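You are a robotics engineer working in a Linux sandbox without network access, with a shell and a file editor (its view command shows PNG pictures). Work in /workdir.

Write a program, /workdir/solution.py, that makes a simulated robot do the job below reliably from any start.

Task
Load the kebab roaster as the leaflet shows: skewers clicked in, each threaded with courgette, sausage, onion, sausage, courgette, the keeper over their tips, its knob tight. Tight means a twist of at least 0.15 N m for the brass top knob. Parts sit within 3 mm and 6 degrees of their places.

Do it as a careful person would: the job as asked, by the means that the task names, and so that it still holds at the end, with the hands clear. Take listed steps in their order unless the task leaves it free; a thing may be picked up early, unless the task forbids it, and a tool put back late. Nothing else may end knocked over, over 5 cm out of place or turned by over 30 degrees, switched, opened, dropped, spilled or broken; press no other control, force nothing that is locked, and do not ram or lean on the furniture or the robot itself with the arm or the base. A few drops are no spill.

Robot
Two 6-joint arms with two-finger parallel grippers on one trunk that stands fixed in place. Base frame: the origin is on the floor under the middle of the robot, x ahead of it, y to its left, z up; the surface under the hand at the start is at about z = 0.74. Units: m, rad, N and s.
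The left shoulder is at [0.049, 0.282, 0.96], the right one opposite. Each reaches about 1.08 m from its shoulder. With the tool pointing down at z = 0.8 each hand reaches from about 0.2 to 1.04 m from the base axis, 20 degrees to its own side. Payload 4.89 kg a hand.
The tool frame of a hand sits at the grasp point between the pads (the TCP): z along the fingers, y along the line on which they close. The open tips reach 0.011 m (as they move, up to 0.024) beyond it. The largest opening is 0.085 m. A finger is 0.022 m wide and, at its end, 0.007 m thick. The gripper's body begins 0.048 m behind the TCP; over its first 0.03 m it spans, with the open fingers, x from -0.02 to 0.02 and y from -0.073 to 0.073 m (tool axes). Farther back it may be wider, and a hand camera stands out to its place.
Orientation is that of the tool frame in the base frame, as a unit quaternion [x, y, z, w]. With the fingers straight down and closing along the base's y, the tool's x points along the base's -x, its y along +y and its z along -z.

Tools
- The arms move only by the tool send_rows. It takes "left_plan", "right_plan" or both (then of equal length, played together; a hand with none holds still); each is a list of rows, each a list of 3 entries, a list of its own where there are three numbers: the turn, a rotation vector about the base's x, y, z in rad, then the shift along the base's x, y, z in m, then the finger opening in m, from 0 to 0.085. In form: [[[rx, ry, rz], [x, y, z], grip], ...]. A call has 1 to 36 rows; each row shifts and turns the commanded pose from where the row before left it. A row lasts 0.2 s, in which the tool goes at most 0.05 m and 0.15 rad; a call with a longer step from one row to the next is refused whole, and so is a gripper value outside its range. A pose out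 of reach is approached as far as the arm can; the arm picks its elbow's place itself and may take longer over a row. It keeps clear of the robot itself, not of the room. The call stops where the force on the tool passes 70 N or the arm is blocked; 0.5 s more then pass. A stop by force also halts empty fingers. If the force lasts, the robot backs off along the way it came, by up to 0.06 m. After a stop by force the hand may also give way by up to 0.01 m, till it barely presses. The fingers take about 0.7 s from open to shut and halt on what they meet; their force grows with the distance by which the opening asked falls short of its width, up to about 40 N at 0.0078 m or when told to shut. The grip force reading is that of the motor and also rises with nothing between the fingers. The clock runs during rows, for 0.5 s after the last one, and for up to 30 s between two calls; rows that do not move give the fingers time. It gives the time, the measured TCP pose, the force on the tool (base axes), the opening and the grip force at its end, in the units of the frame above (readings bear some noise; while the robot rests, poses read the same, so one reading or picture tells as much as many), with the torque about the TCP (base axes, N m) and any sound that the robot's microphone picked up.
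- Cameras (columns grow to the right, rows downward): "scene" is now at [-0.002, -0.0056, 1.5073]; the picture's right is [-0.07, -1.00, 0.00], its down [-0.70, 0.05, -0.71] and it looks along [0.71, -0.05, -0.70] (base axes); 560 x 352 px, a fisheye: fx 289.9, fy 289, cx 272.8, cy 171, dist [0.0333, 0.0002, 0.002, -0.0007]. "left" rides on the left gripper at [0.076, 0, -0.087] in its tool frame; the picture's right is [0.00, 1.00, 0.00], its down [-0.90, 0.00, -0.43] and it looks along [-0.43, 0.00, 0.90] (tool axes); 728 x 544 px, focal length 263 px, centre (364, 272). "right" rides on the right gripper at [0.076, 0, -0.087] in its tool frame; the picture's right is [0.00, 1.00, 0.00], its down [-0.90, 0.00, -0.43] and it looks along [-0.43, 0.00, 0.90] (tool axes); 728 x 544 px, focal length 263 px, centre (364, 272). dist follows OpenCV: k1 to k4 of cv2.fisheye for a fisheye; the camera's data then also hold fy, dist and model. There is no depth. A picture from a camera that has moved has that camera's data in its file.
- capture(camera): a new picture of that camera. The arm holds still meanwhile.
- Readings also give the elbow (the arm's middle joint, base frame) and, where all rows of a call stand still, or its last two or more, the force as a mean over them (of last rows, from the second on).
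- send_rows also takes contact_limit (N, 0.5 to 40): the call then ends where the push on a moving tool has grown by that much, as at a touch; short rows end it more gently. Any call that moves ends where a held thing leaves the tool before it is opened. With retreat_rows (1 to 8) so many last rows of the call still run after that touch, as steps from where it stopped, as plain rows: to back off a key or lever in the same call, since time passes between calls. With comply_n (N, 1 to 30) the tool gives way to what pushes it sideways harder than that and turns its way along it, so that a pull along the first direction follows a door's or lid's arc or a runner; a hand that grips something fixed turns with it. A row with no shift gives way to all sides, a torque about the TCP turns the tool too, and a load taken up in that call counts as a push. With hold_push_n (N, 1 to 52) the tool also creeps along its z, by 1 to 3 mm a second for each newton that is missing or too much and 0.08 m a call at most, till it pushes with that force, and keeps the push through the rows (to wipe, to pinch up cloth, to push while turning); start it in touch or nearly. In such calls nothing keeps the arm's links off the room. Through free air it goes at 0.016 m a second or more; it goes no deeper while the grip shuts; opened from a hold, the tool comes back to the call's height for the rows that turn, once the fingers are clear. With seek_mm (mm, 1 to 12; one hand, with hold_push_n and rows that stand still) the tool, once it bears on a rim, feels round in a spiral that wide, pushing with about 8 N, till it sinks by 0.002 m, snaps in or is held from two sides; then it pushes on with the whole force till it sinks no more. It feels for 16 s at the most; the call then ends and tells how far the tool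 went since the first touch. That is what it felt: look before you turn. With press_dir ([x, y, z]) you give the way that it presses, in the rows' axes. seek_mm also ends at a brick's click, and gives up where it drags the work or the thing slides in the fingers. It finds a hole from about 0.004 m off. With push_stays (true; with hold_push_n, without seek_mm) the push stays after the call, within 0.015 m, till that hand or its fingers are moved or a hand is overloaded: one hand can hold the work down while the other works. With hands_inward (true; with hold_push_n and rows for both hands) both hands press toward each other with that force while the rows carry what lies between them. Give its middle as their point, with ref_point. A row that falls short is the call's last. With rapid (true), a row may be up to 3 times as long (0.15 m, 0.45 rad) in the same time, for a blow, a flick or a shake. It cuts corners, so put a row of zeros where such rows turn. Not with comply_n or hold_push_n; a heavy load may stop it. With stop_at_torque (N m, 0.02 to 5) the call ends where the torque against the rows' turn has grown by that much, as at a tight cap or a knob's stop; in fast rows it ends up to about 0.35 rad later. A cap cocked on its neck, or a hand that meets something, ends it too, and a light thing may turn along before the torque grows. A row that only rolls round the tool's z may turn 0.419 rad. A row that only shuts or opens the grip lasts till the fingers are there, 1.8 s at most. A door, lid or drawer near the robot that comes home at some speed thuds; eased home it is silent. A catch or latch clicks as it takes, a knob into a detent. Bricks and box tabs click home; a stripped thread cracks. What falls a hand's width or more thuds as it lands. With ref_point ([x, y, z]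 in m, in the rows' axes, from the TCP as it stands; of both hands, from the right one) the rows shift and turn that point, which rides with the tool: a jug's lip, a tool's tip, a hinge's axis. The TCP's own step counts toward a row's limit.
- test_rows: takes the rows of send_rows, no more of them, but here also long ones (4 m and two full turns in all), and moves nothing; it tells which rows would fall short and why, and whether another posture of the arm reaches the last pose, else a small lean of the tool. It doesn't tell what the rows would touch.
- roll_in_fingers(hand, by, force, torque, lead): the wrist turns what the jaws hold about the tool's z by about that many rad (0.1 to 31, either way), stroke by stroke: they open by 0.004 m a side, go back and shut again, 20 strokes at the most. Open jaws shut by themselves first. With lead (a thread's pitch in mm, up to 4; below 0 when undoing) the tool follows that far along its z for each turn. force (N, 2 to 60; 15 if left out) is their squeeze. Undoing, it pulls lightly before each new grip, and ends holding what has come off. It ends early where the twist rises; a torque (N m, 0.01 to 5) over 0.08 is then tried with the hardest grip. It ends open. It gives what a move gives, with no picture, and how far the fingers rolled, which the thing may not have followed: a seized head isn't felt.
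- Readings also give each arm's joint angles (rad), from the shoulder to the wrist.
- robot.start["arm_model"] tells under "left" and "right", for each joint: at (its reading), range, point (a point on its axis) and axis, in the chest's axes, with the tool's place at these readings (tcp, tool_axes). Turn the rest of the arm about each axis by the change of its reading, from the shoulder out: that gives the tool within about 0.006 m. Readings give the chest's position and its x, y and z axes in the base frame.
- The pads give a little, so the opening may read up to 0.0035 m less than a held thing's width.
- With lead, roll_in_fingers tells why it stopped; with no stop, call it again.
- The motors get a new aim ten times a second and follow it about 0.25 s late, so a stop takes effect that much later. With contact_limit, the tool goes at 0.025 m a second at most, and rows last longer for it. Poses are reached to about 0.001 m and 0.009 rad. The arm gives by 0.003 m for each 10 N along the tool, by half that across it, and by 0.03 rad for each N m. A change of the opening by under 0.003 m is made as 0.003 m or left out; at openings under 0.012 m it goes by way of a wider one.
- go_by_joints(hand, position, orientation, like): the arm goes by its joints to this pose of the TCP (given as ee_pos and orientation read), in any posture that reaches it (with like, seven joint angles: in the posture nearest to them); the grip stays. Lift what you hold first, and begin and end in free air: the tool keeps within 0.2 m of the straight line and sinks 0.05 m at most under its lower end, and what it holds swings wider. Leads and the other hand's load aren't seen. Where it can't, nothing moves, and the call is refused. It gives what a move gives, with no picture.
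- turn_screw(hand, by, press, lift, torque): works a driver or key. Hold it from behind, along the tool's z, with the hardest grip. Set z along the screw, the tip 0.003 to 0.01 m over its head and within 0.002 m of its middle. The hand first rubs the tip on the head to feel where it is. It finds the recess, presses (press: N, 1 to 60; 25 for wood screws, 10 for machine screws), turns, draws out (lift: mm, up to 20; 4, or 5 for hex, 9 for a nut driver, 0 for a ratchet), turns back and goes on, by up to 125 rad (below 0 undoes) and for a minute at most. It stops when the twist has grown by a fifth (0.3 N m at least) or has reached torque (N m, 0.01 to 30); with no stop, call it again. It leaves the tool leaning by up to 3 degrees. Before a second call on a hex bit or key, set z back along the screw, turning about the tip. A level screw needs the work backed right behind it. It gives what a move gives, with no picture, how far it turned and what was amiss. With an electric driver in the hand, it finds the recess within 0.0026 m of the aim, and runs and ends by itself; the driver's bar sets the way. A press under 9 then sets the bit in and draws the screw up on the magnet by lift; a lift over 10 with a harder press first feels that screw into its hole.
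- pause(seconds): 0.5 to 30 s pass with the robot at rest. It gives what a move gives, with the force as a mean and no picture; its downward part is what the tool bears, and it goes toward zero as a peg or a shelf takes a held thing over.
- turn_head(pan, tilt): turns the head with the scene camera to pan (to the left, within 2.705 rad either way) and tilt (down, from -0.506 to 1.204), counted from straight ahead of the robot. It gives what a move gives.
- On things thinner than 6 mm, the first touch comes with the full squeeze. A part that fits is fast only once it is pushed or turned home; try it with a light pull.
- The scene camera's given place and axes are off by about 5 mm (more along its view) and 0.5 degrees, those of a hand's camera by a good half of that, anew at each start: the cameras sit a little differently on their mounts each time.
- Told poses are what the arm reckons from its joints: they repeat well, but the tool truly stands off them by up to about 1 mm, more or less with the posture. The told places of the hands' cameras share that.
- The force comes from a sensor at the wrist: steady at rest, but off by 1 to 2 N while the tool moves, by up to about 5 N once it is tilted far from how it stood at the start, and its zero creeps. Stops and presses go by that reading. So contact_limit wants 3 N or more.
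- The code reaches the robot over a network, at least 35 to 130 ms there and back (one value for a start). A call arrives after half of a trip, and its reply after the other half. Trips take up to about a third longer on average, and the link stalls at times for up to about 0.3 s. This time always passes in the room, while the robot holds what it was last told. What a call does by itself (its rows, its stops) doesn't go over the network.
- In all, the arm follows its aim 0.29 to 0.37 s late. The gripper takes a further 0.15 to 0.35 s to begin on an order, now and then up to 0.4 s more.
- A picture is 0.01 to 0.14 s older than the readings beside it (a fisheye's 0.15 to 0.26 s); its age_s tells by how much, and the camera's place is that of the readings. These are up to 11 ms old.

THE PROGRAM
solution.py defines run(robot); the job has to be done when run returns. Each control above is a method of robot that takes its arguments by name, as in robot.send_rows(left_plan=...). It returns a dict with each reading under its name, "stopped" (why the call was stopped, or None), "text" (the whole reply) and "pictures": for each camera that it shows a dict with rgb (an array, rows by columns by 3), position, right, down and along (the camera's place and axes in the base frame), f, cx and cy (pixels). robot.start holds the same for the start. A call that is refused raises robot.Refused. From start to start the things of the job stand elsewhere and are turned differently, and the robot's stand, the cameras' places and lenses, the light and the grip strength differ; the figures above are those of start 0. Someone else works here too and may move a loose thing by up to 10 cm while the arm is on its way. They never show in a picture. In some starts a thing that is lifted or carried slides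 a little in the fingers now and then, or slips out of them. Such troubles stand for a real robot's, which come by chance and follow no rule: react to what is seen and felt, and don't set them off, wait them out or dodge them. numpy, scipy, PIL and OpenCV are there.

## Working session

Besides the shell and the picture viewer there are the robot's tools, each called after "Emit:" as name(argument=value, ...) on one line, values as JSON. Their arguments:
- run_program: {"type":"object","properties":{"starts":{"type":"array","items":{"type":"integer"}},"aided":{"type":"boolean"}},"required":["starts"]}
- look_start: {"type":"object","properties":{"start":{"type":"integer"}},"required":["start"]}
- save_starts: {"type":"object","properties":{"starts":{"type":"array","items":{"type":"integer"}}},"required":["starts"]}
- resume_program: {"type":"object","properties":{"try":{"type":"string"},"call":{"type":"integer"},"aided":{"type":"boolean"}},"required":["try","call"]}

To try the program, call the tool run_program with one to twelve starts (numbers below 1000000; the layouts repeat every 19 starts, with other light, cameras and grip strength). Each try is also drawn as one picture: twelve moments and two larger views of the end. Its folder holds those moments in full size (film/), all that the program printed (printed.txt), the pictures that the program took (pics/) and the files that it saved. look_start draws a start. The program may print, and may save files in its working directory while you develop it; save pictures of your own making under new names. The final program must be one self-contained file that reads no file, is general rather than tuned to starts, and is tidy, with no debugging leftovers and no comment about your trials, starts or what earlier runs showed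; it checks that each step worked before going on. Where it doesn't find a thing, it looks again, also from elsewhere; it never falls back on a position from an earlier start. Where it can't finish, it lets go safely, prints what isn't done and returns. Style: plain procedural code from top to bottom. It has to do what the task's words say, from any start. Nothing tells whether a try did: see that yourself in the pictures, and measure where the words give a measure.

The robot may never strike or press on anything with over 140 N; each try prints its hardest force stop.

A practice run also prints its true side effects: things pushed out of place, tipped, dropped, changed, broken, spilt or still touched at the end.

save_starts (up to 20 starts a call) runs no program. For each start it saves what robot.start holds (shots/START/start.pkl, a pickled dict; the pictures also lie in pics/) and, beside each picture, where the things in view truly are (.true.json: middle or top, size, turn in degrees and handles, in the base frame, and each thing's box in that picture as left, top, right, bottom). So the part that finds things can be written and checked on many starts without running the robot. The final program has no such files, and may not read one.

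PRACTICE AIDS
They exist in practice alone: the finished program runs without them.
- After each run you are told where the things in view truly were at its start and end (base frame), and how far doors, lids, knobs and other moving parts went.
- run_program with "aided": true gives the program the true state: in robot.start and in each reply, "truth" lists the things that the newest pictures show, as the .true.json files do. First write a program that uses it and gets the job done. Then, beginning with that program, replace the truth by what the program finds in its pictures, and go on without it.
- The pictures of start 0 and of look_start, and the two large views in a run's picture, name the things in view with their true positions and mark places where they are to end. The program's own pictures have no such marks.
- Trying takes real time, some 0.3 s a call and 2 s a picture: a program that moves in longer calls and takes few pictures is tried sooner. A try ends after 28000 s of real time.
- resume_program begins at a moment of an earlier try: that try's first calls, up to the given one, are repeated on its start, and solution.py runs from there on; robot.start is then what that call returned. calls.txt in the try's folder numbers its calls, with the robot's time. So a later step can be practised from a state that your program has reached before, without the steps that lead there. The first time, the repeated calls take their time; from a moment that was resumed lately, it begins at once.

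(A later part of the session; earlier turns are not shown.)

```bash
cd /workdir && cat src/p1_core.py
```

```text
"""Load the kebab roaster: skewers, five layers of food, keeper, knob.

The hand cameras are calibrated on the roaster and the fingers. Each part is found by fitting its
outline to the edges in the pictures, looked at again in the hand, and set in place under a force guard.
"""
from itertools import product

import cv2
import numpy as np
from scipy.spatial.distance import cdist
from scipy.spatial.transform import Rotation

UP = np.array([0.0, 0.0, 1.0])
SAME = np.zeros(3), np.eye(3)
SIDE = {"left": 1, "right": -1}

# The arms and hands (m).
SHOULDER = {hand: np.array([0.06, 0.42 * side, 0.96]) for hand, side in SIDE.items()}
UPPER_ARM, FOREARM, ARM_OFFSET, WRIST_LINK, TOOL_LENGTH = 0.425, 0.392, 0.134, 0.1, 0.242
WIDE = 0.085
PALM = 0.045
CAMERA_PLACE = np.array([0.076, 0.0, -0.087])
CAMERA_AXES = np.array([[0, -0.90286, -0.42993], [1, 0, 0], [0, -0.42993, 0.90286]])

# What is known of the robot and the room; filled in as the job goes on.
state = {}


class Failed(Exception):
    """A step did not work, but may be tried again."""


class Stuck(Exception):
    """The job can't go on."""


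# ---------------------------------------------------------------- geometry

def unit(v):
    v = np.asarray(v, float)
    return v / np.maximum(np.linalg.norm(v, axis=-1, keepdims=True), 1e-12)


def turn(vector):
    return Rotation.from_rotvec(vector).as_matrix()


def heading(angle):
    return np.array([np.cos(angle), np.sin(angle), 0.0])


def bearing(v):
    return np.arctan2(v[1], v[0])


def wrap(angle, period=2 * np.pi):
    return (angle + period / 2) % period - period / 2


def at_height(p, z):
    return np.array([p[0], p[1], z])


def gap(p, q):
    """Distance in plan."""
    return np.hypot(p[0] - q[0], p[1] - q[1])


def lean_of(axis):
    """The rotation vector that tips the vertical onto the axis."""
    return unit(np.cross(UP, axis)) * np.arccos(np.clip(axis[2], -1, 1))


def tool_axes(yaw=0.0, lean=(0, 0, 0)):
    """Fingers down, turned by yaw (the camera looks that way), then tipped by lean."""
    return turn(lean) @ turn(yaw * UP) @ np.diag([-1.0, 1.0, -1.0])


def pitched(yaw, pitch):
    """Fingers tipped by pitch toward the way that the camera looks."""
    return tool_axes(yaw, -pitch * heading(yaw + np.pi / 2))


def yaw_and_lean(R):
    lean = lean_of(-R[:, 2])
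    return bearing(-turn(-lean) @ R[:, 0]), lean


def compose(a, b):
    """Poses are pairs of a place and a rotation matrix."""
    return a[0] + a[1] @ b[0], a[1] @ b[1]


def invert(a):
    return -a[1].T @ a[0], a[1].T


def shifted(pose, by):
    return pose[0] + by, pose[1]


def tilt_of(pose):
    return np.arccos(np.clip(pose[1][2, 2], -1, 1))


# ---------------------------------------------------------------- the arm's shape and reach

def finger_reach(opening):
    """How far the fingertips stand beyond the TCP; they swing on parallel links."""
    return 0.024 - 0.057 + np.sqrt(0.057 ** 2 - (opening / 2 - 0.006) ** 2)


def hand_boxes(opening, closed=None):
    """The hand as boxes (low and high corners, tool axes), swept from one opening to the other."""
    closed = opening if closed is None else closed
    a, b, tip = closed / 2, opening / 2, finger_reach(closed)
    knuckle = tip - 0.038
    boxes = [[-0.02, -0.043, -0.1, 0.02, 0.043, -PALM], [-0.04, -0.04, -0.2, 0.04, 0.04, -0.095],
             [-0.058, -0.02, -0.127, -0.03, 0.02, -0.08], [0.06, -0.022, -0.124, 0.104, 0.022, -0.077],
             [0.03, -0.018, -0.127, 0.07, 0.018, -0.1]]
    for box in ([-0.011, a, knuckle, 0.011, b + 0.0075, tip],
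                [-0.011, a, knuckle, 0.011, b + 0.014, tip - 0.005],
                [-0.017, a, knuckle - 0.016, 0.017, b + 0.034, knuckle],
                [-0.02, min(a, 0.016), -0.095, 0.02, 0.077, knuckle - 0.014]):
        boxes += [box, [box[0], -box[4], box[2], box[3], -box[1], box[5]]]
    return np.reshape(boxes, (-1, 2, 3))


def box_points(boxes, pose, count=2):
    """A lattice of points in each of the boxes."""
    shares = np.indices((count,) * 3).reshape(3, -1).T / (count - 1)
    return pose[0] + (boxes[:, :1] + shares * (boxes[:, 1:] - boxes[:, :1])).reshape(-1, 3) @ pose[1].T


def arm_points(hand, pose):
    """Points along the forearm and wrist, or None where the arm can't take the pose."""
    p, R = pose
    wrist = p - TOOL_LENGTH * R[:, 2]
    out = wrist - SHOULDER[hand]
    if min(gap(wrist, shoulder) for shoulder in SHOULDER.values()) < 0.25:
        return None
    plane = bearing(out) + SIDE[hand] * np.arcsin(ARM_OFFSET / np.hypot(out[0], out[1]))
    ahead, across = heading(plane), heading(plane + np.pi / 2)
    link = np.cross(R[:, 2], across)
    if np.linalg.norm(link) < 0.3:
        return None
    link = unit(link)
    bend = wrist - WRIST_LINK * link
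    span = np.array([(bend - SHOULDER[hand]) @ ahead, bend[2] - SHOULDER[hand][2]])
    length = np.linalg.norm(span)
    roll = np.arctan2(R[:, 1] @ link, -R[:, 0] @ link)
    if not 0.185 < length < UPPER_ARM + FOREARM - 0.005 or abs(roll) > 2.9:
        return None
    rise = bearing(span) + np.arccos((length ** 2 + UPPER_ARM ** 2 - FOREARM ** 2) / (2 * length * UPPER_ARM))
    elbow = SHOULDER[hand] + UPPER_ARM * (np.cos(rise) * ahead + np.sin(rise) * UP)
    end = bend + SIDE[hand] * ARM_OFFSET * across
    return np.vstack([np.linspace(elbow, end, 6), np.linspace(end, bend, 3)[1:], wrist, wrist - 0.03 * R[:, 2]])


# ---------------------------------------------------------------- moving

def read_pose(hand):
    reply = state["reply"]
    return np.array(reply[hand + "_ee_pos"]), Rotation.from_quat(reply[hand + "_orientation"]).as_matrix()


def tool_pose(hand):
    """The tool's pose, squared with the place of its camera at the last picture."""
    return shifted(read_pose(hand), state["bias"][hand])


def force(hand):
    return np.array(state["reply"][hand + "_wrist_force"])


def opening(hand):
    return state["reply"][hand + "_opening"]


def blend(a, b, count):
    """So many poses from a to b, turning the way round that doesn't pass the wrist's stop."""
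    (yaw0, lean0), (yaw1, lean1) = yaw_and_lean(a[1]), yaw_and_lean(b[1])
    if abs(wrap(yaw1 - yaw0)) < 0.3:
        yaw1 = yaw0 + wrap(yaw1 - yaw0)
    return [(a[0] + t * (b[0] - a[0]), tool_axes(yaw0 + t * (yaw1 - yaw0), lean0 + t * (lean1 - lean0)))
            for t in np.arange(1, count + 1) / count]


def swing(a, b):
    """How far the tool turns on its way from a to b."""
    way = Rotation.from_matrix([R for p, R in [a, *blend(a, b, 4)]])
    return 4 * (way[1:] * way[:-1].inv()).magnitude().max()


def take_reply(hand, reply):
    """Note the readings and sounds. The aim follows the tool wherever the two have parted."""
    state["reply"] = reply
    state["heard"] += [line for line in reply["text"].splitlines() if line.startswith("heard")]
    cut_short = bool(reply["stopped"]) or "out of reach" in reply["text"]
    p, R = compose(invert(state["aim"][hand]), read_pose(hand))
    if cut_short or np.linalg.norm(p) > 0.003 or Rotation.from_matrix(R).magnitude() > 0.025:
        state["aim"][hand] = read_pose(hand)
    return not cut_short


def send(hand, poses, **options):
    """Play the poses as rows. Tells whether they were played to the end."""
    steps = [[Rotation.from_matrix(b[1] @ a[1].T).as_rotvec().tolist(), (b[0] - a[0]).tolist(), state["grip"][hand]]
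             for a, b in zip([state["aim"][hand], *poses], poses)]
    for first in range(0, len(steps), 36):
        state["aim"][hand] = poses[first:first + 36][-1]
        if not take_reply(hand, state["robot"].send_rows(**{hand + "_plan": steps[first:first + 36]}, **options)):
            return False
    return True


def move(hand, *stations, step=0.04, angle=0.13, **options):
    """Move through the stations in straight lines. Tells whether the tool got there."""
    poses = [state["aim"][hand]]
    for station in stations:
        rows = max(np.linalg.norm(station[0] - poses[-1][0]) / step, swing(poses[-1], station) / angle, 1)
        poses += blend(poses[-1], station, int(np.ceil(rows - 1e-6)))
    return send(hand, poses[1:], **options)


def move_by(hand, shift, **options):
    return move(hand, shifted(state["aim"][hand], shift), **options)


def rest(hand, rows=2, **options):
    return send(hand, [state["aim"][hand]] * rows, **options)


def set_grip(hand, width):
    state["grip"][hand] = float(np.clip(width, 0, WIDE))
    rest(hand, 1)


def settle(hand, pose, point=np.zeros(3), tolerance=0.0006):
    """Bring a point that rides with the tool to where it is in the given pose, by the readings."""
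    target = pose[0] + pose[1] @ point
    aim = shifted(pose, -state["bias"][hand])
    for attempt in range(4):
        if not move(hand, aim, step=0.015, angle=0.08):
            return False
        p, R = tool_pose(hand)
        error = target - p - R @ point
        if np.linalg.norm(error * [1, 1, 0.5]) < tolerance:
            break
        aim = shifted(aim, (0.8 if attempt == 0 else 0.6) * error)
    return True


# ---------------------------------------------------------------- cameras

def look(hand):
    """A view from a hand's camera."""
    picture = state["robot"].capture(camera=hand)["pictures"][hand]
    R = np.column_stack([picture["right"], picture["down"], picture["along"]]) @ CAMERA_AXES.T
    tool = picture["position"] - R @ CAMERA_PLACE + state["offset"][hand], R
    state["bias"][hand] = tool[0] - read_pose(hand)[0]
    view = dict(hand=hand, rgb=picture["rgb"], tool=tool, opening=opening(hand), f=picture["f"],
                middle=np.array([picture["cx"], picture["cy"]]) - 0.5)
    return develop(mounted(view, state["mount"][hand]))


def mounted(view, error):
    """The view with its camera's pose, given the shift and turn of the camera on its mount."""
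    eye, axes = compose(view["tool"], (CAMERA_PLACE + error[:3], turn(error[3:6]) @ CAMERA_AXES))
    return dict(view, eye=eye, axes=axes)


def develop(view):
    """Add the smoothed picture, its tints (log red/green, log blue/green) and its edges (strength at twice the angle)."""
    logs = np.log(cv2.GaussianBlur(view["rgb"].astype(np.float32), (0, 0), 0.7) + 12)
    image = cv2.GaussianBlur(16 * np.sqrt(view["rgb"].astype(np.float32) + 4), (0, 0), 0.7)
    du, dv = (cv2.Sobel(image, -1, *way, scale=1 / 8) for way in ((1, 0), (0, 1)))
    energy = (du * du + dv * dv).sum(2)
    grain = 3.0 + 2.5 * np.sqrt(np.median(energy))
    field = np.dstack([(du * du - dv * dv).sum(2), 2 * (du * dv).sum(2)]) / (energy + grain ** 2)[..., None]
    boxes = hand_boxes(view["opening"])[[0, *range(5, 13)]] + [[-0.0005], [0.0005]]
    return dict(view, image=image, tints=logs[..., [0, 2]] - logs[..., 1:2], field=field, grain=grain, hand_boxes=boxes)


def project(view, points):
    local = (points - view["eye"]) @ view["axes"]
    return view["middle"] + view["f"] * local[..., :2] / np.maximum(local[..., 2:], 1e-3)


def on_level(view, pixels, z):
    """Where the rays through the pixels meet the height z."""
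    flat = (np.asarray(pixels) - view["middle"]) / view["f"]
    rays = flat @ view["axes"][:, :2].T + view["axes"][:, 2]
    return view["eye"] + rays * (z - view["eye"][2]) / np.minimum(rays[..., 2:], -1e-3)


def sample(image, pixels, how=cv2.INTER_LINEAR):
    """The image's values at the pixels (any array of them); zero outside the image."""
    flat = np.clip(np.reshape(pixels, (-1, 2)), -9, 9999).astype(np.float32)
    padded = np.resize(flat, ((len(flat) + 999) // 1000, 1000, 2))
    values = cv2.remap(image, padded, None, how).reshape(-1, *image.shape[2:])
    return values[:len(flat)].reshape(*np.shape(pixels)[:-1], *image.shape[2:])


def in_sight(view, points):
    """Which points lie in the picture and not behind the hand."""
    rays = points - view["eye"]
    seen = (abs(project(view, points) - view["middle"]) < view["middle"] - 4).all(1) & (rays @ view["axes"][:, 2] > 0.02)
    low = seen & (rays @ view["axes"][:, 1] > 0)
    p, R = view["tool"]
    crossings = (view["hand_boxes"][:, :, None] - (view["eye"] - p) @ R) / (rays[low] @ R + 1e-9)
    seen[low] = (crossings.min(1).max(2) > np.minimum(crossings.max(1).min(2), 1)).all(0)
    return seen


def plan_grid(middle, half, cell, z):
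    """A level grid of points, rows along x and columns along y."""
    x, y = np.meshgrid(np.arange(-half[0], half[0], cell), np.arange(-half[1], half[1], cell), indexing="ij")
    return np.stack([middle[0] + x, middle[1] + y, np.full_like(x, z)], -1)


def begin(robot):
    state.update(robot=robot, reply=robot.start, heard=[], grip={hand: WIDE for hand in SIDE},
                 things=[], hand=None, load=None, hold=None, mount={hand: np.zeros(6) for hand in SIDE})
    state["aim"] = {hand: read_pose(hand) for hand in SIDE}
    state["bias"] = {hand: np.zeros(3) for hand in SIDE}
    state["offset"] = {hand: np.zeros(3) for hand in SIDE}


def parking(hand):
    return np.array([0.42, 0.47 * SIDE[hand], 1.06]), tool_axes()


def spot_roaster():
    """The roaster's rough place: a dark disc on a light ground, in the scene camera's picture."""
    grid = plan_grid((0.75, 0), (0.4, 0.5), 0.004, 0.765)
    radius = np.linalg.norm(plan_grid((0, 0), (0.108, 0.11), 0.004, 0), axis=2)
    around, inside = (radius > 0.092) & (radius < 0.105), (radius > 0.05) & (radius < 0.083)
    for pan, tilt in ((0, 0.78), (0.3, 0.7), (-0.3, 0.7)):
        state["reply"] = state["robot"].turn_head(pan=pan, tilt=tilt)
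        state["robot"].pause(seconds=0.5)
        picture = state["robot"].capture(camera="scene")["pictures"]["scene"]
        local = (grid - picture["position"]) @ np.column_stack([picture["right"], picture["down"], picture["along"]])
        off_axis = np.arccos(unit(local)[..., 2:])
        bent = off_axis * np.polyval([*picture["dist"][::-1], 1], off_axis ** 2)
        pixels = unit(local[..., :2]) * bent * [picture["f"], picture["fy"]] + [picture["cx"], picture["cy"]]
        light = np.log(sample(picture["rgb"], pixels).mean(2) + 30)
        score = cv2.filter2D(light, -1, around / around.sum() - inside / inside.sum())
        if score.max() > 0.5:
            return grid[np.unravel_index(score.argmax(), score.shape)]
    raise Stuck("the roaster was not found")
```

```bash
cd /workdir && cat src/p3_room.py src/p4_find.py
```

```text
# ---------------------------------------------------------------- the roaster, the board and the leaflet

# Heights on the roaster count from its foot.
TRAY_FLOOR, TRAY_RIM, SOCKET_TOP, POST_SHOULDER, STUD_TOP = 0.0098, 0.018, 0.024, 0.142, 0.167
SOCKETS = 0.048 * np.array([heading(angle) for angle in np.radians([180, 60, -60])])
ROASTER_RINGS = [(0, 0, 0.088, TRAY_RIM), (0, 0, 0.0838, TRAY_RIM + 0.0003), (0, 0, 0.0778, TRAY_FLOOR),
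                 *[(x, y, 0.0029, SOCKET_TOP) for x, y, _ in SOCKETS]]
ROASTER = make_shape([(0, 0, 0.0064, TRAY_FLOOR, POST_SHOULDER), (0, 0, 0.0028, POST_SHOULDER, STUD_TOP),
                      *[(x, y, 0.008, TRAY_FLOOR, SOCKET_TOP) for x, y, _ in SOCKETS]], ROASTER_RINGS)

# The board's pose is that of the middle of its top, the leaflet's that of the middle of its foot.
BOARD_HALF, BOARD_THICKNESS = np.array([0.16, 0.43]), 0.012
BOARD = make_shape(lines=[np.array(line) * [*(side * BOARD_HALF), 0] for side in (-1, 1)
                          for line in ([[1, -0.95, 0], [1, 0.95, 0]], [[-0.9, 1, 0], [0.9, 1, 0]])])
LEAFLET_HALF, LEAFLET_SLOPE = 0.211, np.array([0.488, 0, 0.873])
LEAFLET = make_shape(lines=[[[0, -LEAFLET_HALF, 0], [0, LEAFLET_HALF, 0]],
                            *[[[0, y, 0], [0, y, 0] + 0.22 * LEAFLET_SLOPE] for y in (-LEAFLET_HALF, LEAFLET_HALF)]])


def pad_shape(width):
    """The edges of the finger pads that the hand's camera sees."""
    lines = np.array([[[-0.01, 0, -0.034], [-0.01, 0, -0.006]], [[-0.005, 0, 0], [0.006, 0, 0]],
                      [[0.0092, 0.002, 0], [0.0092, 0.006, 0]], [[0.0092, 0.0086, -0.03], [0.0092, 0.0086, -0.001]]])
    lines += [0, width / 2, finger_reach(width)]
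    return dict(make_shape(lines=[lines, lines * [1, -1, 1]]), of_hand=True)


def calibrate(views, roaster):
    """Fit the place of a camera on its mount, and with it the roaster's pose."""
    sigma = np.array([0.004] * 3 + [0.006] * 3 + [0.01, 0.01, 0.01, 1e-6, 1e-6, 0.1])
    x = np.zeros(12)
    for reach in (10, 8, 7, 5, 4, 3, 2, 2, 1.5, 1.5):
        now = roaster[0] + x[6:9], turn(x[9:]) @ roaster[1]
        terms = []
        for view in views:
            view = mounted(view, x[:6])
            R = view["tool"][1]
            for shape, pose, is_roaster in ((ROASTER, now, 1), (pad_shape(view["opening"]), view["tool"], 0)):
                points, normals = outline(view, shape, pose)
                offsets, weights, gains = edge_terms(view, points, normals, reach)
                J = np.hstack([-gains @ R, -np.cross(points - view["eye"], gains) @ R,
                               is_roaster * gains, is_roaster * np.cross(points - now[0], gains)])
                terms.append((J, offsets, weights * (1 if is_roaster else 0.3)))
        x += robust_step(*map(np.concatenate, zip(*terms)), x, sigma, reach)
    return x[:6], (roaster[0] + x[6:9], turn(x[9:]) @ roaster[1])


def find_board_and_leaflet(views):
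    foot, R = state["roaster"]
    board = best_shift(views, BOARD, (foot - 0.045 * R[:, 0], R), 0.03, 0.003)[1]
    state["board"] = fit_pose(views, BOARD, board, [0.01, 0.01, 0, 0, 0, 0.05])
    behind_board = foot + 0.18 * R[:, 0] - (BOARD_THICKNESS - 0.004) * UP
    tries = [best_shift(views, LEAFLET, (behind_board + y * R[:, 1], turn(yaw * UP) @ R), 0.06, 0.004)
             for yaw in np.arange(-0.3, 0.31, 0.025) for y in (-0.06, 0.06)]
    state["leaflet"] = fit_pose(views, LEAFLET, max(tries, key=lambda t: t[0])[1], [0.02, 0.02, 0, 0, 0, 0.1], (6, 4, 3, 2))


def board_margin(points):
    """How far inside the board's edge the points are."""
    return (BOARD_HALF - abs((points - state["board"][0]) @ state["board"][1][:, :2])).min(-1)


def ground(points, overhang=0.0):
    """The height of the table, the board or the roaster's tray under the points."""
    in_tray = np.linalg.norm((points - state["roaster"][0])[..., :2], axis=-1) < 0.08
    return state["board"][0][2] - BOARD_THICKNESS * (board_margin(points) < -overhang) + TRAY_FLOOR * in_tray


def leaflet_clearance(points):
    """How far the points are from the leaflet and its stand."""
    local = (points - state["leaflet"][0]) @ state["leaflet"][1]
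    before = local[..., 2] * LEAFLET_SLOPE[0] - local[..., 0] * LEAFLET_SLOPE[2]
    return np.maximum(before, abs(local[..., 1]) - LEAFLET_HALF)


# ---------------------------------------------------------------- finding the loose things

def food_shape(radius, height, tint, width):
    """A slice with a countersunk hole through it."""
    return make_shape([(0, 0, radius, 0, height)], [(0, 0, 0.0031, 0.0012), (0, 0, 0.0031, height - 0.0012)],
                      sunk=0.0012, tint=unit(tint), middle=height / 2, width=width, height=height, deepest=0.009)


# A thing's pose is that of its foot. The pads grip a wall, "width" across and "height" high, whose centre
# lies "middle" above the foot; the fingertips may go "deepest" past that centre.
COLLAR_LOW, COLLAR_HIGH, SKEWER_LENGTH, HOLDER_HEIGHT = 0.012, 0.0154, 0.1365, 0.016
KEEPER_ARMS = [[r * unit(eye) + side * unit(np.cross(UP, eye)) + 0.003 * UP for r in (0.012, 0.038)]
               for eye in SOCKETS for side in (-0.005, 0.005)]
SHAPES = dict(
    courgette=food_shape(0.0199, 0.0198, (-0.55, -0.83), 0.041),
    sausage=food_shape(0.0128, 0.024, (0.96, -0.27), 0.0265),
    onion=food_shape(0.0162, 0.0168, (0.75, 0.66), 0.034),
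    knob=make_shape([(0, 0, 0.0082, 0, 0.008), (0, 0, 0.0147, 0.0095, 0.0204)], [(0, 0, 0.0032, 0)],
                    tint=unit((0.3, -0.95)), middle=0.015, width=0.03, height=0.011, deepest=0.007),
    keeper=make_shape([(0, 0, 0.011, 0, 0.0143), *[(x, y, 0.0096, 0, 0.0042) for x, y, _ in SOCKETS]],
                      [(0, 0, 0.0031, 0.0143), *[(x, y, 0.0038, 0.0042) for x, y, _ in SOCKETS]], KEEPER_ARMS,
                      middle=0.009, width=0.022, height=0.011, deepest=0.0035),
    skewer=make_shape([(0, 0, 0.0024, 0, SKEWER_LENGTH - 0.0015), (0, 0, 0.0087, COLLAR_LOW, COLLAR_HIGH)],
                      middle=SKEWER_LENGTH - PALM + 0.005, width=0.0048, height=0.04, deepest=0.024),
    holder=make_shape([(0, 0, 0.0118, 0, HOLDER_HEIGHT - 0.0004)], middle=0.008, width=0.024))
IN_HOLDER = (HOLDER_HEIGHT - COLLAR_LOW) * UP
SHAPES["stand"] = make_shape([*SHAPES["holder"]["solids"], (0, 0, 0.0087, HOLDER_HEIGHT, COLLAR_HIGH + IN_HOLDER[2]),
                              (0, 0, 0.0024, COLLAR_HIGH + IN_HOLDER[2], SKEWER_LENGTH + IN_HOLDER[2] - 0.0015)],
                             middle=0.012, width=0.024)
FOOD = ("courgette", "sausage", "onion")
LAYERS = ("courgette", "sausage", "onion", "sausage", "courgette")
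NEEDED = dict(skewer=3, courgette=6, sausage=6, onion=3, keeper=1, knob=1)


def middle_of(kind, pose):
    return pose[0] + SHAPES[kind]["middle"] * pose[1][:, 2]


def place_of(thing):
    return middle_of(thing["kind"], thing["pose"])


def add_thing(kind, pose):
    state["things"].append(dict(kind=kind, pose=pose, fitted=False, inspected=False, failures=[]))


def forget(thing):
    state["things"] = [other for other in state["things"] if other is not thing]


def loose(kind=None):
    return [thing for thing in state["things"] if not thing["fitted"] and kind in (None, thing["kind"])]


def missing(kind):
    return NEEDED[kind] - sum(thing["kind"] == kind for thing in state["things"])


def blockers(views, place, but=None):
    """The shapes that may stand between the views and the place."""
    sight = np.vstack([np.linspace(place, view["eye"], 20) for view in views])
    bodies = [(SHAPES[thing["kind"]], thing["pose"]) for thing in state["things"] if thing is not but]
    return [body for body in [(ROASTER, state["roaster"]), *bodies] if cdist(skin(*body)[::5], sight).min() < 0.035]


def beside_board(view, points):
    """The tints that the view shows at the points, less that of the board."""
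    if "board_tint" not in view:
        board = plan_grid(state["board"][0], BOARD_HALF - 0.01, 0.01, state["board"][0][2]).reshape(-1, 3)
        board = board[in_sight(view, board) & (np.linalg.norm(board - state["roaster"][0], axis=1) > 0.1)]
        pixels = project(view, np.vstack([board, state["board"][0]]))
        exposed = sample(view["rgb"], pixels).max(1) < 250
        view["board_tint"] = np.median(np.vstack([sample(view["tints"], pixels)[exposed], [0.1, -0.15]]), axis=0)
    return sample(view["tints"], project(view, points)) - view["board_tint"]


def likeness(kind, tints):
    """How much the tints are those of the kind."""
    along = SHAPES[kind]["tint"]
    return tints @ along - abs(tints @ [along[1], -along[0]])


def has_colour(views, kind, pose, others):
    if "tint" not in SHAPES[kind]:
        return True
    walls = [(view, visible_walls(view, SHAPES[kind], pose, others)) for view in views]
    tints = [beside_board(view, points) for view, points in walls if len(points)]
    return len(tints) > 0 and likeness(kind, np.median(np.vstack(tints), axis=0)) > 0.06


def roundness(view):
    """A map of the picture that is high where edges run in all directions."""
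    strength = np.linalg.norm(view["field"], axis=2)
    blurred = cv2.GaussianBlur(np.dstack([view["field"] * strength[..., None], strength ** 2]), (0, 0), 8)
    return blurred[..., 2] - np.linalg.norm(blurred[..., :2], axis=2)


def candidates(views):
    """Places on the table where something may lie, the likeliest first."""
    p, R = state["board"]
    grid = p + plan_grid((0.06, 0), (0.265, 0.58), 0.004, 0.012) @ R.T
    points = grid.reshape(-1, 3)
    total, count = np.zeros(len(points)), np.zeros(len(points))
    for view in views:
        seen = in_sight(view, points) & (np.linalg.norm(points - view["eye"], axis=1) < 0.45)
        total += seen * np.sqrt(sample(roundness(view), project(view, points)).clip(0))
        count += seen
    likely = ((leaflet_clearance(points - 0.016 * UP) > 0.008) * total / (count + 0.3)).reshape(grid.shape[:2])
    peaks = (likely == cv2.dilate(likely, np.ones((7, 7)))) & (likely > 0.18)
    return grid[peaks][np.argsort(-likely[peaks])]


def nearest_views(views, place, count=4):
    round_it = place + ring(0, 0, 0.015, 0)[:, :3]
    seeing = [view for view in views if in_sight(view, round_it).mean() > 0.85]
    return sorted(seeing, key=lambda view: np.linalg.norm(view["eye"] - place))[:count]


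def attitudes(kind, any_way):
    """The ways that a thing of this kind may be turned."""
    if kind == "keeper":
        return [turn(yaw * UP) for yaw in np.radians(range(0, 120, 5))]
    tilts = [(0, 1)]
    if any_way and kind in FOOD:
        tilts += [(26, 8), (55, 12), (90, 16)]
    if any_way and kind == "knob":
        tilts += [(26, 8), (62, 12), (90, 16), (120, 12), (154, 8), (180, 1)]
    return [turn(np.radians(tilt) * heading(2 * np.pi * k / count)) for tilt, count in tilts
            for k in range(count // 2 if tilt == 90 and kind in FOOD else count)]


def guess(views, kind, place, others, any_way):
    """The best score and pose of a thing of this kind near the place."""
    shape, best = SHAPES[kind], (0, None)
    tries = [best_shift(views, shape, (place - shape["middle"] * R[:, 2], R), 0.018, 0.002, others, resting=True)
             for R in attitudes(kind, any_way)]
    for score, pose in sorted(tries, key=lambda t: -t[0])[:10 if any_way else 2]:
        if score > 0.2:
            lift, lean = (0.002, 0.2) if np.sin(tilt_of(pose)) > 0.01 else (0.0004, 0.01)
            pose = fit_pose(views, shape, pose, [0.004, 0.004, lift, lean, lean, 0.2], (4, 3, 2, 2, 1.5), others,
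                            pivot=shape["middle"])
            score = scores(views, shape, pose, others)[0] - 0.1 * lean
            if score > best[0] and has_colour(views, kind, pose, others):
                best = score, pose
    return best[0], best[1] and right_way_up(kind, best[1])


def right_way_up(kind, pose):
    """A slice is the same at both ends, so its lower end counts as its foot."""
    if kind in FOOD and pose[1][2, 2] < 0:
        return compose(pose, (SHAPES[kind]["height"] * UP, turn([np.pi, 0, 0])))
    return pose


def occupied(place, margin=0.0):
    """Whether a known thing, a socket or the post is at the place."""
    posts = state["roaster"][0] + np.vstack([SOCKETS, np.zeros(3)]) @ state["roaster"][1].T
    return (min(gap(place, post) for post in posts) < 0.01 or
            any(np.linalg.norm(place_of(thing) - place) < 0.6 * SHAPES[thing["kind"]]["width"] + margin for thing in state["things"]))


def accept(kind, pose):
    if occupied(middle_of(kind, pose), 0.005) or missing("skewer" if kind == "stand" else kind) <= 0:
        return
    if kind == "stand":
        add_thing("holder", pose)
        add_thing("skewer", shifted(pose, IN_HOLDER))
    else:
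        add_thing(kind, pose)


def find_things(views):
    """Look through the views for the things that are not accounted for, the plain cases first."""
    places = [(place, nearest_views(views, place)) for place in candidates(views)]
    for kinds, any_way, sure, fair in ((FOOD, False, 0.66, 0.66), (["stand"], False, 0.45, 0.35),
                                       (["keeper"], False, 0.48, 0.35), ([*FOOD, "knob"], True, 0.6, 0.45)):
        doubtful = []
        for place, near in places:
            wanted = [kind for kind in kinds if missing("skewer" if kind == "stand" else kind) > 0]
            if len(near) < 2 or not wanted or occupied(place):
                continue
            patch = place + plan_grid((0, 0), (0.026, 0.026), 0.002, 0).reshape(-1, 3)
            tints = np.vstack([beside_board(view, patch) for view in near])
            wanted = [kind for kind in wanted if "tint" not in SHAPES[kind] or (likeness(kind, tints) > 0.13).mean() > 0.018]
            if wanted:
                others = blockers(near, place)
                score, pose, kind = max([(*guess(near, kind, place, others, any_way), kind) for kind in wanted], key=lambda t: t[0])
                if score > sure:
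                    accept(kind, pose)
                elif score > fair:
                    doubtful.append((score, pose, kind))
        for score, pose, kind in sorted(doubtful, key=lambda t: -t[0]):
            accept(kind, pose)
```

```bash
cd /workdir && cat src/p5_plan.py src/p6_look.py
```

```text
# ---------------------------------------------------------------- room for the hand

MARGINAL = 100


def obstacles(but=None):
    """Points on all that stands on the table."""
    bodies = [(SHAPES[thing["kind"]], thing["pose"]) for thing in state["things"] if thing is not but]
    return np.vstack([skin(*body) for body in [*bodies, (ROASTER, state["roaster"]), (LEAFLET, state["leaflet"])]])


def clearance(boxes, pose, points, enough=0.02):
    local = (points - pose[0]) @ pose[1]
    local = local[((local > boxes[:, 0].min(0) - enough) & (local < boxes[:, 1].max(0) + enough)).all(1)]
    outside = np.maximum(boxes[:, :1] - local, local - boxes[:, 1:]).clip(0)
    return np.sqrt((outside ** 2).sum(2).min(initial=enough ** 2))


def floor_gap(boxes, pose):
    """The height of the boxes over the table, the board or the tray."""
    points = box_points(boxes, pose, 4)
    return (points[:, 2] - ground(points, 0.002)).min()


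def arm_is_free(hand, pose, points, spare=0.0):
    """Whether the arm takes the pose, with so much reach to spare, and touches nothing."""
    arm = arm_points(hand, shifted(pose, spare * unit(at_height(pose[0] - SHOULDER[hand], 0))))
    if arm is None:
        return False
    room = min(leaflet_clearance(arm).min(), arm[:, 2].min() - state["board"][0][2] - 0.025)
    return min(room, cdist(arm, points[points[:, 2] > arm[:, 2].min() - 0.07]).min(initial=1)) > 0.065


def pose_is_free(hand, pose, boxes, points, spare=0.0):
    return arm_is_free(hand, pose, points, spare) and leaflet_clearance(box_points(boxes, pose)).min() > 0.002 + spare


def tightness(hand, poses, boxes, points):
    """A cost that grows as the room for the hand at these poses shrinks.

    It passes MARGINAL where no room is left for errors, and is infinite where there is none at all.
    """
    yaw, lean = yaw_and_lean(poses[0][1])
    floor = floor_gap(boxes, poses[0]) if abs(yaw) < 2.5 and np.linalg.norm(lean) < 1.05 else 0
    if floor < 0.0005 or not all(arm_is_free(hand, pose, points) for pose in poses):
        return np.inf
    room = min(min(clearance(boxes, pose, points), leaflet_clearance(box_points(boxes, pose)).min() - 0.003) for pose in poses)
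    if room < 0.0005:
        return np.inf
    cramped = [not arm_is_free(hand, poses[-1], points, spare) for spare in (-0.02, 0.006, 0.015, 0.035)]
    marginal = any(cramped[:2]) or room < 0.002 or floor < 0.0015 or abs(yaw) > 2.4 or np.linalg.norm(lean) > 0.96
    awkward = 0.1 * yaw ** 2 + 3 * (lean @ lean) + 0.5 * sum(cramped)
    return MARGINAL * marginal + 0.02 / room + 0.006 / min(floor, 0.0028) - 3 + awkward


# ---------------------------------------------------------------- routes

def clear_height(pose, parts, points, margin=0.015):
    """The least height of the TCP at which the parts (boxes and their pose in the tool's axes) pass over everything."""
    floor, lifts = state["board"][0][2] + 0.043, []
    points = points[(points[:, 2] > floor - margin) & (abs(points[:, :2] - pose[0][:2]) < 0.22).all(1)]
    for boxes, hold in parts:
        p, R = compose(pose, hold)
        crossings = ((points - p) @ R - (boxes + [[-margin], [margin]])[:, :, None]) / (R[2] + 1e-9)
        enter, leave = crossings.min(1).max(2), crossings.max(1).min(2)
        lifts.append(leave[leave > enter].max(initial=floor - box_points(boxes, (p, R))[:, 2].min()))
    return pose[0][2] + max(lifts)


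def route(start, goal, bend, parts, points):
    """Stations up from the start, along a bow and down to the goal. A load is kept low."""
    count = 2 * int(max((gap(start[0], goal[0]) + np.pi * np.linalg.norm(bend)) / 0.034, swing(start, goal) / 0.12) + 1)
    way = [shifted(pose, np.sin(np.pi * k / count) * bend) for k, pose in enumerate([start, *blend(start, goal, count)])]
    needed = np.array([max(clear_height(pose, parts, points), pose[0][2] * (len(parts) == 1)) for pose in way])
    needed = np.array([start[0][2], *[needed[max(k - 2, 0):k + 3].max() for k in range(0, count + 1, 2)], goal[0][2]])
    heights = np.minimum(np.maximum.accumulate(needed), np.maximum.accumulate(needed[::-1])[::-1])
    return [(at_height(p, z), R) for (p, R), z in zip([start, *way[::2], goal], heights)]


def best_route(hand, goal, parts, points):
    """The shortest and lowest route that the arm can follow."""
    start, routes = state["aim"][hand], []
    for bend in [np.zeros(3)] + [size * heading(angle) for size in (0.05, 0.11, 0.2) for angle in np.arange(8) * np.pi / 4]:
        stations = route(start, goal, bend, parts, points)
        if all(pose_is_free(hand, pose, parts[0][0], points) for pose in stations[2:-1]):
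            climb = max(p[2] for p, R in stations) - max(start[0][2], goal[0][2])
            routes.append((climb + 0.3 * np.linalg.norm(bend), stations))
        if routes and min(cost for cost, _ in routes) < 0.035 + 0.3 * np.linalg.norm(bend):
            break
    if not routes:
        raise Failed("there is no free way for the hand")
    return min(routes, key=lambda r: r[0])[1]


# ---------------------------------------------------------------- choosing a hold and a place

SPINS = [(np.zeros(3), turn(angle * UP)) for angle in np.radians(range(0, 360, 15))]
HOVER = 0.012


def holds(kind, slants):
    """Ways to grip a thing across its axis: a cost, the thing's pose in the tool's axes, and the play between the open pads."""
    shape, found = SHAPES[kind], []
    tip = finger_reach(shape["width"])
    for slant in np.radians(slants):
        R = turn([0, slant, 0]) @ tool_axes()
        for depth in shape["deepest"] - np.arange(0, 0.011 if "tint" in shape else 0.001, 0.002):
            for aside in (0, -0.004, 0.004, -0.007, 0.007) if abs(np.sin(slant)) > 0.4 else (0,):
                middle = np.array([aside, 0, tip - depth])
                line = middle + np.linspace(-0.5, 0.5, 40)[:, None] * shape["height"] * R[:, 2]
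                contact = shape["height"] * ((abs(line[:, 0]) < 0.01) & (line[:, 2] < tip - 0.001)).mean()
                if contact > 0.0045:
                    cost = 0.02 / contact + 100 * (shape["deepest"] - depth + abs(aside)) + 5 * min(abs(slant), 0.4)
                    found += [(cost + extra, (middle - shape["middle"] * R[:, 2], R), play) for play, extra in ((0.02, 0), (0.011, 1.5))]
    return sorted(found, key=lambda hold: hold[0])


def backed_off(kind, grasp):
    """The pose from which the hand closes in on a thing."""
    return shifted(grasp, 0.075 * UP if kind == "skewer" else 0.01 * UP - 0.04 * grasp[1][:, 2])


def berth_pose(berth, height):
    return compose(state["roaster"], (berth["place"] + height * UP, np.eye(3)))


def release_height(berth, hold):
    """How low a held thing can be brought: to its seat, onto the thread, or till the skewer's tip is near the palm."""
    if berth["kind"] == "knob":
        return berth["entry"] - 0.003
    if berth["kind"] not in FOOD:
        return berth["seat"]
    return max(berth["seat"], berth["entry"] + (hold[0][2] + PALM - 0.004) / hold[1][2, 2])


def berth_cost(hand, berth, spin, hold, points):
    """How hard it is to come at the berth with this hold, the thing turned by spin. The near berth is kept for last."""
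    width = SHAPES[berth["kind"]]["width"]
    beside = points[np.linalg.norm((points - berth_pose(berth, 0)[0])[:, :2], axis=1) > 0.022]
    poses = [compose(compose(berth_pose(berth, height), spin), invert(hold))
             for height in (release_height(berth, hold), berth["entry"] + HOVER)]
    cost = tightness(hand, poses, hand_boxes(width + 0.01, width), beside)
    sight = np.linspace(compose(poses[1], (CAMERA_PLACE, np.eye(3)))[0], berth_pose(berth, 0)[0], 12)[:8]
    behind_post = np.linalg.norm((sight - state["roaster"][0])[:, :2], axis=1).min() < 0.017
    return cost + 2 * gap(poses[0][0], SHOULDER[hand]) + 4 * behind_post + 3 * (berth["place"][0] < -0.01)


def best_berth(hand, kind, hold, points, berths):
    """The cost, the berth and the spin that are easiest with this hold."""
    return min([(berth_cost(hand, berth, spin, hold, points), berth, spin) for berth in berths
                for spin in (SPINS[::8] if kind == "keeper" else SPINS)], key=lambda option: option[0])


def free_spots(points):
    """A few places on the board, well apart, that are clear of all else and near to both arms."""
    p, R = state["board"]
    spots = p + plan_grid((0, 0), BOARD_HALF - 0.035, 0.01, 0).reshape(-1, 3) @ R.T
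    room = cdist(spots[:, :2], points[::3, :2]).min(1) * (ground(spots) < p[2] + 0.001)
    stretch = cdist(spots, list(SHOULDER.values())).max(1)
    merit, chosen = np.minimum(room, 0.06) - 0.3 * (stretch - 0.85).clip(0) - 0.02 * stretch - (room < 0.035), []
    for _ in range(4):
        chosen.append(spots[merit.argmax()])
        merit[np.linalg.norm(spots - chosen[-1], axis=1) < 0.07] = -np.inf
    return chosen


def best_spot(hand, kind, hold, points, spots, tilts):
    """The cost and the tool's pose for setting a thing down on the board, tilted within the given range."""
    best, shape = (np.inf, None), SHAPES[kind]
    boxes = hand_boxes(shape["width"] + 0.01, shape["width"])
    for pitch in np.radians(range(-50, 51, 5)):
        tilt = np.degrees(tilt_of(right_way_up(kind, compose((np.zeros(3), pitched(0, pitch)), hold))))
        if not tilts[0] <= tilt <= tilts[1]:
            continue
        awry = 0.1 * abs(tilt - (90 if tilts[0] else 0))
        for rank, spot in enumerate(spots):
            for yaw in np.radians(range(-135, 136, 30)):
                if awry + 0.3 * rank >= best[0]:
                    break
                pose = spot, pitched(yaw, pitch)
                pose = shifted(pose, spot - middle_of(kind, compose(pose, hold)))
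                pose = shifted(pose, (spot[2] - skin(shape, compose(pose, hold))[:, 2].min()) * UP)
                fall = max(0.0025 - floor_gap(boxes, pose), 0)
                pose = shifted(pose, fall * UP)
                if fall < 0.006:
                    cost = tightness(hand, [pose, shifted(pose, 0.05 * UP)], boxes, points) + awry + 0.3 * rank + 300 * fall
                    best = min(best, (cost, pose), key=lambda option: option[0])
    return best


def plan_pick(things, slants, least, best_place, *where):
    """The cheapest way to take one of the things so that it can then be put in a place; None if none costs under least."""
    kind, best = things[0]["kind"], None
    width, around = SHAPES[kind]["width"], [obstacles(thing) for thing in things]
    for hold_cost, plain_hold, play in holds(kind, slants):
        if hold_cost + 1 > least:
            break
        boxes, places = hand_boxes(width + play, width), {}
        for thing, points in zip(things, around):
            for hand in SIDE:
                for number, spin in enumerate(SPINS):
                    hold = compose(plain_hold, spin)
                    grasp = compose(thing["pose"], invert(hold))
                    cost = hold_cost + 2 * gap(grasp[0], SHOULDER[hand])
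                    cost += sum(2 + 4 * (hand == other and np.trace(R.T @ grasp[1]) > 2.7) for other, R in thing["failures"])
                    cost += tightness(hand, [grasp, backed_off(kind, grasp)], boxes, points) if cost < least else 0
                    if cost < least:
                        case = hand, number * (kind == "keeper")
                        if case not in places:
                            places[case] = best_place(hand, kind, hold, points, *where)[0]
                        if cost + places[case] < least:
                            least, best = cost + places[case], (hand, thing, hold, play)
    return best


# ---------------------------------------------------------------- getting about and looking

def travel(hand, goal, grip=None):
    """Take the hand to the goal, over all that is in the way. The other hand is parked first."""
    if state["hand"] not in (hand, None):
        travel(state["hand"], parking(state["hand"]))
    state["hand"], load = hand, state["load"]
    before = state["grip"][hand]
    grip = before if grip is None else grip
    parts = [(hand_boxes(max(before, grip), min(before, grip)), SAME)]
    if load:
        parts = [(hand_boxes(SHAPES[load["kind"]]["width"]), SAME), (SHAPES[load["kind"]]["boxes"], state["hold"])]
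    start, lifted, *way, over, end = best_route(hand, goal, parts, obstacles(load))
    if lifted[0][2] > start[0][2] + 0.002 and not move(hand, lifted, step=0.025):
        raise Failed("the hand was stopped as it rose")
    state["grip"][hand] = grip
    if not move(hand, *way, over, over, end, end):
        raise Failed("the hand was stopped on its way")


def view_from(hand, place, R):
    """A view with the tool as near to the place as it can safely be."""
    points, boxes = obstacles(), hand_boxes(WIDE)
    for back in np.arange(0, 0.5, 0.01):
        pose = place + back * unit(at_height(SHOULDER[hand] - place, 0)), R
        pose = at_height(pose[0], max(place[2], clear_height(pose, [(boxes, SAME)], points))), R
        if pose_is_free(hand, pose, boxes, points, 0.012):
            break
    travel(hand, pose, WIDE)
    return look(hand)


def look_round(place, height):
    """Views of a place on the table from three sides."""
    hand = min(SIDE, key=lambda hand: gap(place, SHOULDER[hand]) - 0.08 * (hand == state["hand"]))
    yaws = sorted((-1.5, 0, 1.5), reverse=bool(yaw_and_lean(state["aim"][hand][1])[0] > 0))
    return [view_from(hand, at_height(place, state["board"][0][2] + height), tool_axes(yaw)) for yaw in yaws]


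def survey():
    """Calibrate both hand cameras on the roaster, then find the board, the leaflet and the parts."""
    for hand in SIDE:
        move(hand, parking(hand))
    rough = at_height(spot_roaster(), 0.752), np.eye(3)
    state.update(roaster=rough, board=shifted(rough, [-0.045, 0, 0]), leaflet=shifted(rough, [0.15, 0, -0.008]))
    views, roasters = {}, {}
    for hand, side in SIDE.items():
        inward = unit(at_height(SHOULDER[hand] - rough[0], 0))
        views[hand] = [view_from(hand, rough[0] + [x, y * side, 0.22], pitched(yaw * side, pitch)) for x, y, yaw, pitch in
                       ((-0.1, 0.5, 0, 0.05), (-0.03, 0.44, 0.9, 0), (-0.1, 0.3, 0, 0.1), (0, 0.19, 0, 0.05))]
        close = [view_from(hand, rough[0] + 0.218 * UP + back * inward, pitched(yaw * side, pitch)) for back, yaw, pitch in
                 ((0.03, 1.2, 0), (0.02, -0.6, -0.15), (0.03, -2.3, 0), (0.1, -0.9, 0.45))]
        state["mount"][hand], roasters[hand] = calibrate(close, best_shift(close, ROASTER, rough, 0.024, 0.002)[1])
        views[hand] += close
        if scores([mounted(view, state["mount"][hand]) for view in close], ROASTER, roasters[hand])[0] < 0.45:
            raise Failed("the roaster is not where it was seen")
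    foot = np.mean([pose[0] for pose in roasters.values()], axis=0)
    state["roaster"] = foot, turn(np.mean([bearing(pose[1][:, 0]) for pose in roasters.values()]) * UP)
    state["offset"] = {hand: foot - roasters[hand][0] for hand in SIDE}
    views = [mounted(dict(view, tool=shifted(view["tool"], state["offset"][hand])), state["mount"][hand])
             for hand in SIDE for view in views[hand]]
    find_board_and_leaflet(views[2::8] + views[3::8])
    find_things(views)


def search(kinds, near, radius=np.inf, height=0.2):
    """Go over the table, outward from a place, till all things of these kinds are accounted for."""
    p, R = state["board"]
    places = [p + R @ [x, y, 0] for x in (-0.07, 0.13) for y in np.linspace(-0.48, 0.48, 5)]
    for place in sorted(places, key=lambda place: gap(place, near)):
        if gap(place, near) < radius and any(missing(kind) > 0 for kind in kinds):
            take_stock(look_round(place, height), place)


def refit(views, thing):
    """Fit a loose thing again where it was last seen. Tells whether it is still there."""
    shape, others = SHAPES[thing["kind"]], blockers(views, place_of(thing), thing)
    pose = best_shift(views, shape, thing["pose"], 0.008, 0.002, others)[1]
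    lift, lean = (0.0005, 0.03) if tilt_of(pose) > 0.05 else (0, 0.005)
    pose = fit_pose(views, shape, pose, [0.003, 0.003, lift, lean, lean, 0.05], (3, 2, 1.5, 1.5), others, pivot=shape["middle"])
    there = edge_scores(views, shape, pose, others)[0] > 0.27
    if there:
        thing["pose"] = pose
    return there


def in_plain_view(view, thing):
    points = skin(SHAPES[thing["kind"]], thing["pose"])[::3]
    return visible(view, points, blockers([view], place_of(thing), thing)).mean() > 0.75


def lose(thing):
    """Strike out a thing that is not where it was, and with a skewer the holder that it stood in."""
    for other in [thing, *loose("holder")]:
        if gap(other["pose"][0], thing["pose"][0]) < 0.005:
            forget(other)


def gone_from(views, place, radius):
    """Fit the loose things round a place again, and list those that are no longer there."""
    near = [(thing, [view for view in views if in_plain_view(view, thing)]) for thing in loose()
            if gap(place_of(thing), place) < radius and thing["kind"] != "holder"]
    return [thing for thing, seeing in near if seeing and not refit(seeing, thing)]


def take_stock(views, place):
    for thing in gone_from(views, place, 0.22):
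        lose(thing)
    find_things(views)


def inspect(thing):
    """Make out from close by how a thing lies."""
    kind, place = thing["kind"], place_of(thing)
    views = look_round(place, 0.1)
    score, pose = guess(views, kind, place, blockers(views, place, thing), True)
    if score < 0.4:
        lose(thing)
        raise Failed(f"the {kind} is not where it was")
    thing.update(pose=pose, inspected=True)


def refit_load(view):
    """Measure how the held thing sits between the fingers.

    A picture tells little along the line of sight, so the thing has slid only where it leaves no doubt, and likeliest downward.
    """
    thing, R = state["load"], view["tool"][1]
    kind, shape, was = thing["kind"], SHAPES[thing["kind"]], compose(view["tool"], state["hold"])
    firm = kind == "skewer" or kind == "knob" and state["hold"][1][2, 2] < -0.99
    sigma = [0.0003, 0.0004, 0.0001, 0.005, 0.002, 0.01] if firm else [0.001, 0.0006, 0.0003, 0.02, 0.04, 0.04]
    sight = unit(was[0] - view["eye"])
    frame = np.column_stack([np.cross(R[:, 1], sight), R[:, 1], sight])
    slides = plan_grid((0, 0), (0.0121, 0.0121), 0.001, 0).reshape(-1, 3)[:, [0, 2, 1]]
    slide_doubts = abs(slides) @ [30, 0, 6] + 10 * (-slides[:, 2]).clip(0)
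    starts = [(0.0, was)]
    swivels = [angle * R[:, 1] for angle in (0, -0.04, 0.04, -0.1, 0.1, -0.2, 0.2, -0.35, 0.35)]
    for swivel, spin in product(swivels, np.linspace(-0.36, 0.36, 13) if kind == "keeper" else [0]):
        axes = turn(swivel) @ was[1] @ turn(spin * UP)
        pose = middle_of(kind, was) - shape["middle"] * axes[:, 2], axes
        best = np.argmax(edge_scores([view], shape, pose, shifts=slides @ R.T) - slide_doubts)
        doubt = slide_doubts[best] + (0.06 + 0.1 * swivel.any() if firm else 0.04 + 0.15 * np.linalg.norm(swivel))
        starts.append((doubt, shifted(pose, R @ slides[best])))
    poses = [fit_pose([view], shape, pose, sigma, (3, 2, 1.5, 1.5), axes=frame, pivot=shape["middle"]) for _, pose in starts]
    found = [edge_scores([view], shape, pose)[0] for pose in poses]
    best = np.argmax([score - doubt for score, (doubt, _) in zip(found, starts)])
    if found[best] < 0.22:
        raise Failed(f"the {kind} can't be made out in the hand")
    thing["pose"], state["hold"] = poses[best], compose(invert(view["tool"]), poses[best])


def refit_roaster(view):
    """Fit the roaster and its skewers again; what has been put on it moves with it."""
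    old, fitted = state["roaster"], [thing for thing in state["things"] if thing["fitted"]]
    feet = [compose(invert(old), thing["pose"])[0] for thing in fitted if thing["kind"] == "skewer"]
    shape = make_shape([*ROASTER["solids"], *[solid + [x, y, 0, z, z] for x, y, z in feet for solid in SHAPES["skewer"]["solids"]]],
                       ROASTER_RINGS)
    others = [(SHAPES[thing["kind"]], thing["pose"]) for thing in state["things"]
              if gap(thing["pose"][0], old[0]) < 0.2 and not (thing["fitted"] and thing["kind"] == "skewer")]
    score, pose = best_shift([view], shape, old, 0.006, 0.0015, others)
    pose = fit_pose([view], shape, pose, [0.002, 0.002, 0, 0, 0, 0.005], (3, 2, 1.5, 1.5), others)
    if scores([view], shape, pose, others)[0] < 0.25:
        raise Failed("the roaster is not where it was")
    state["roaster"] = pose
    for thing in fitted:
        thing["pose"] = compose(pose, compose(invert(old), thing["pose"]))
```

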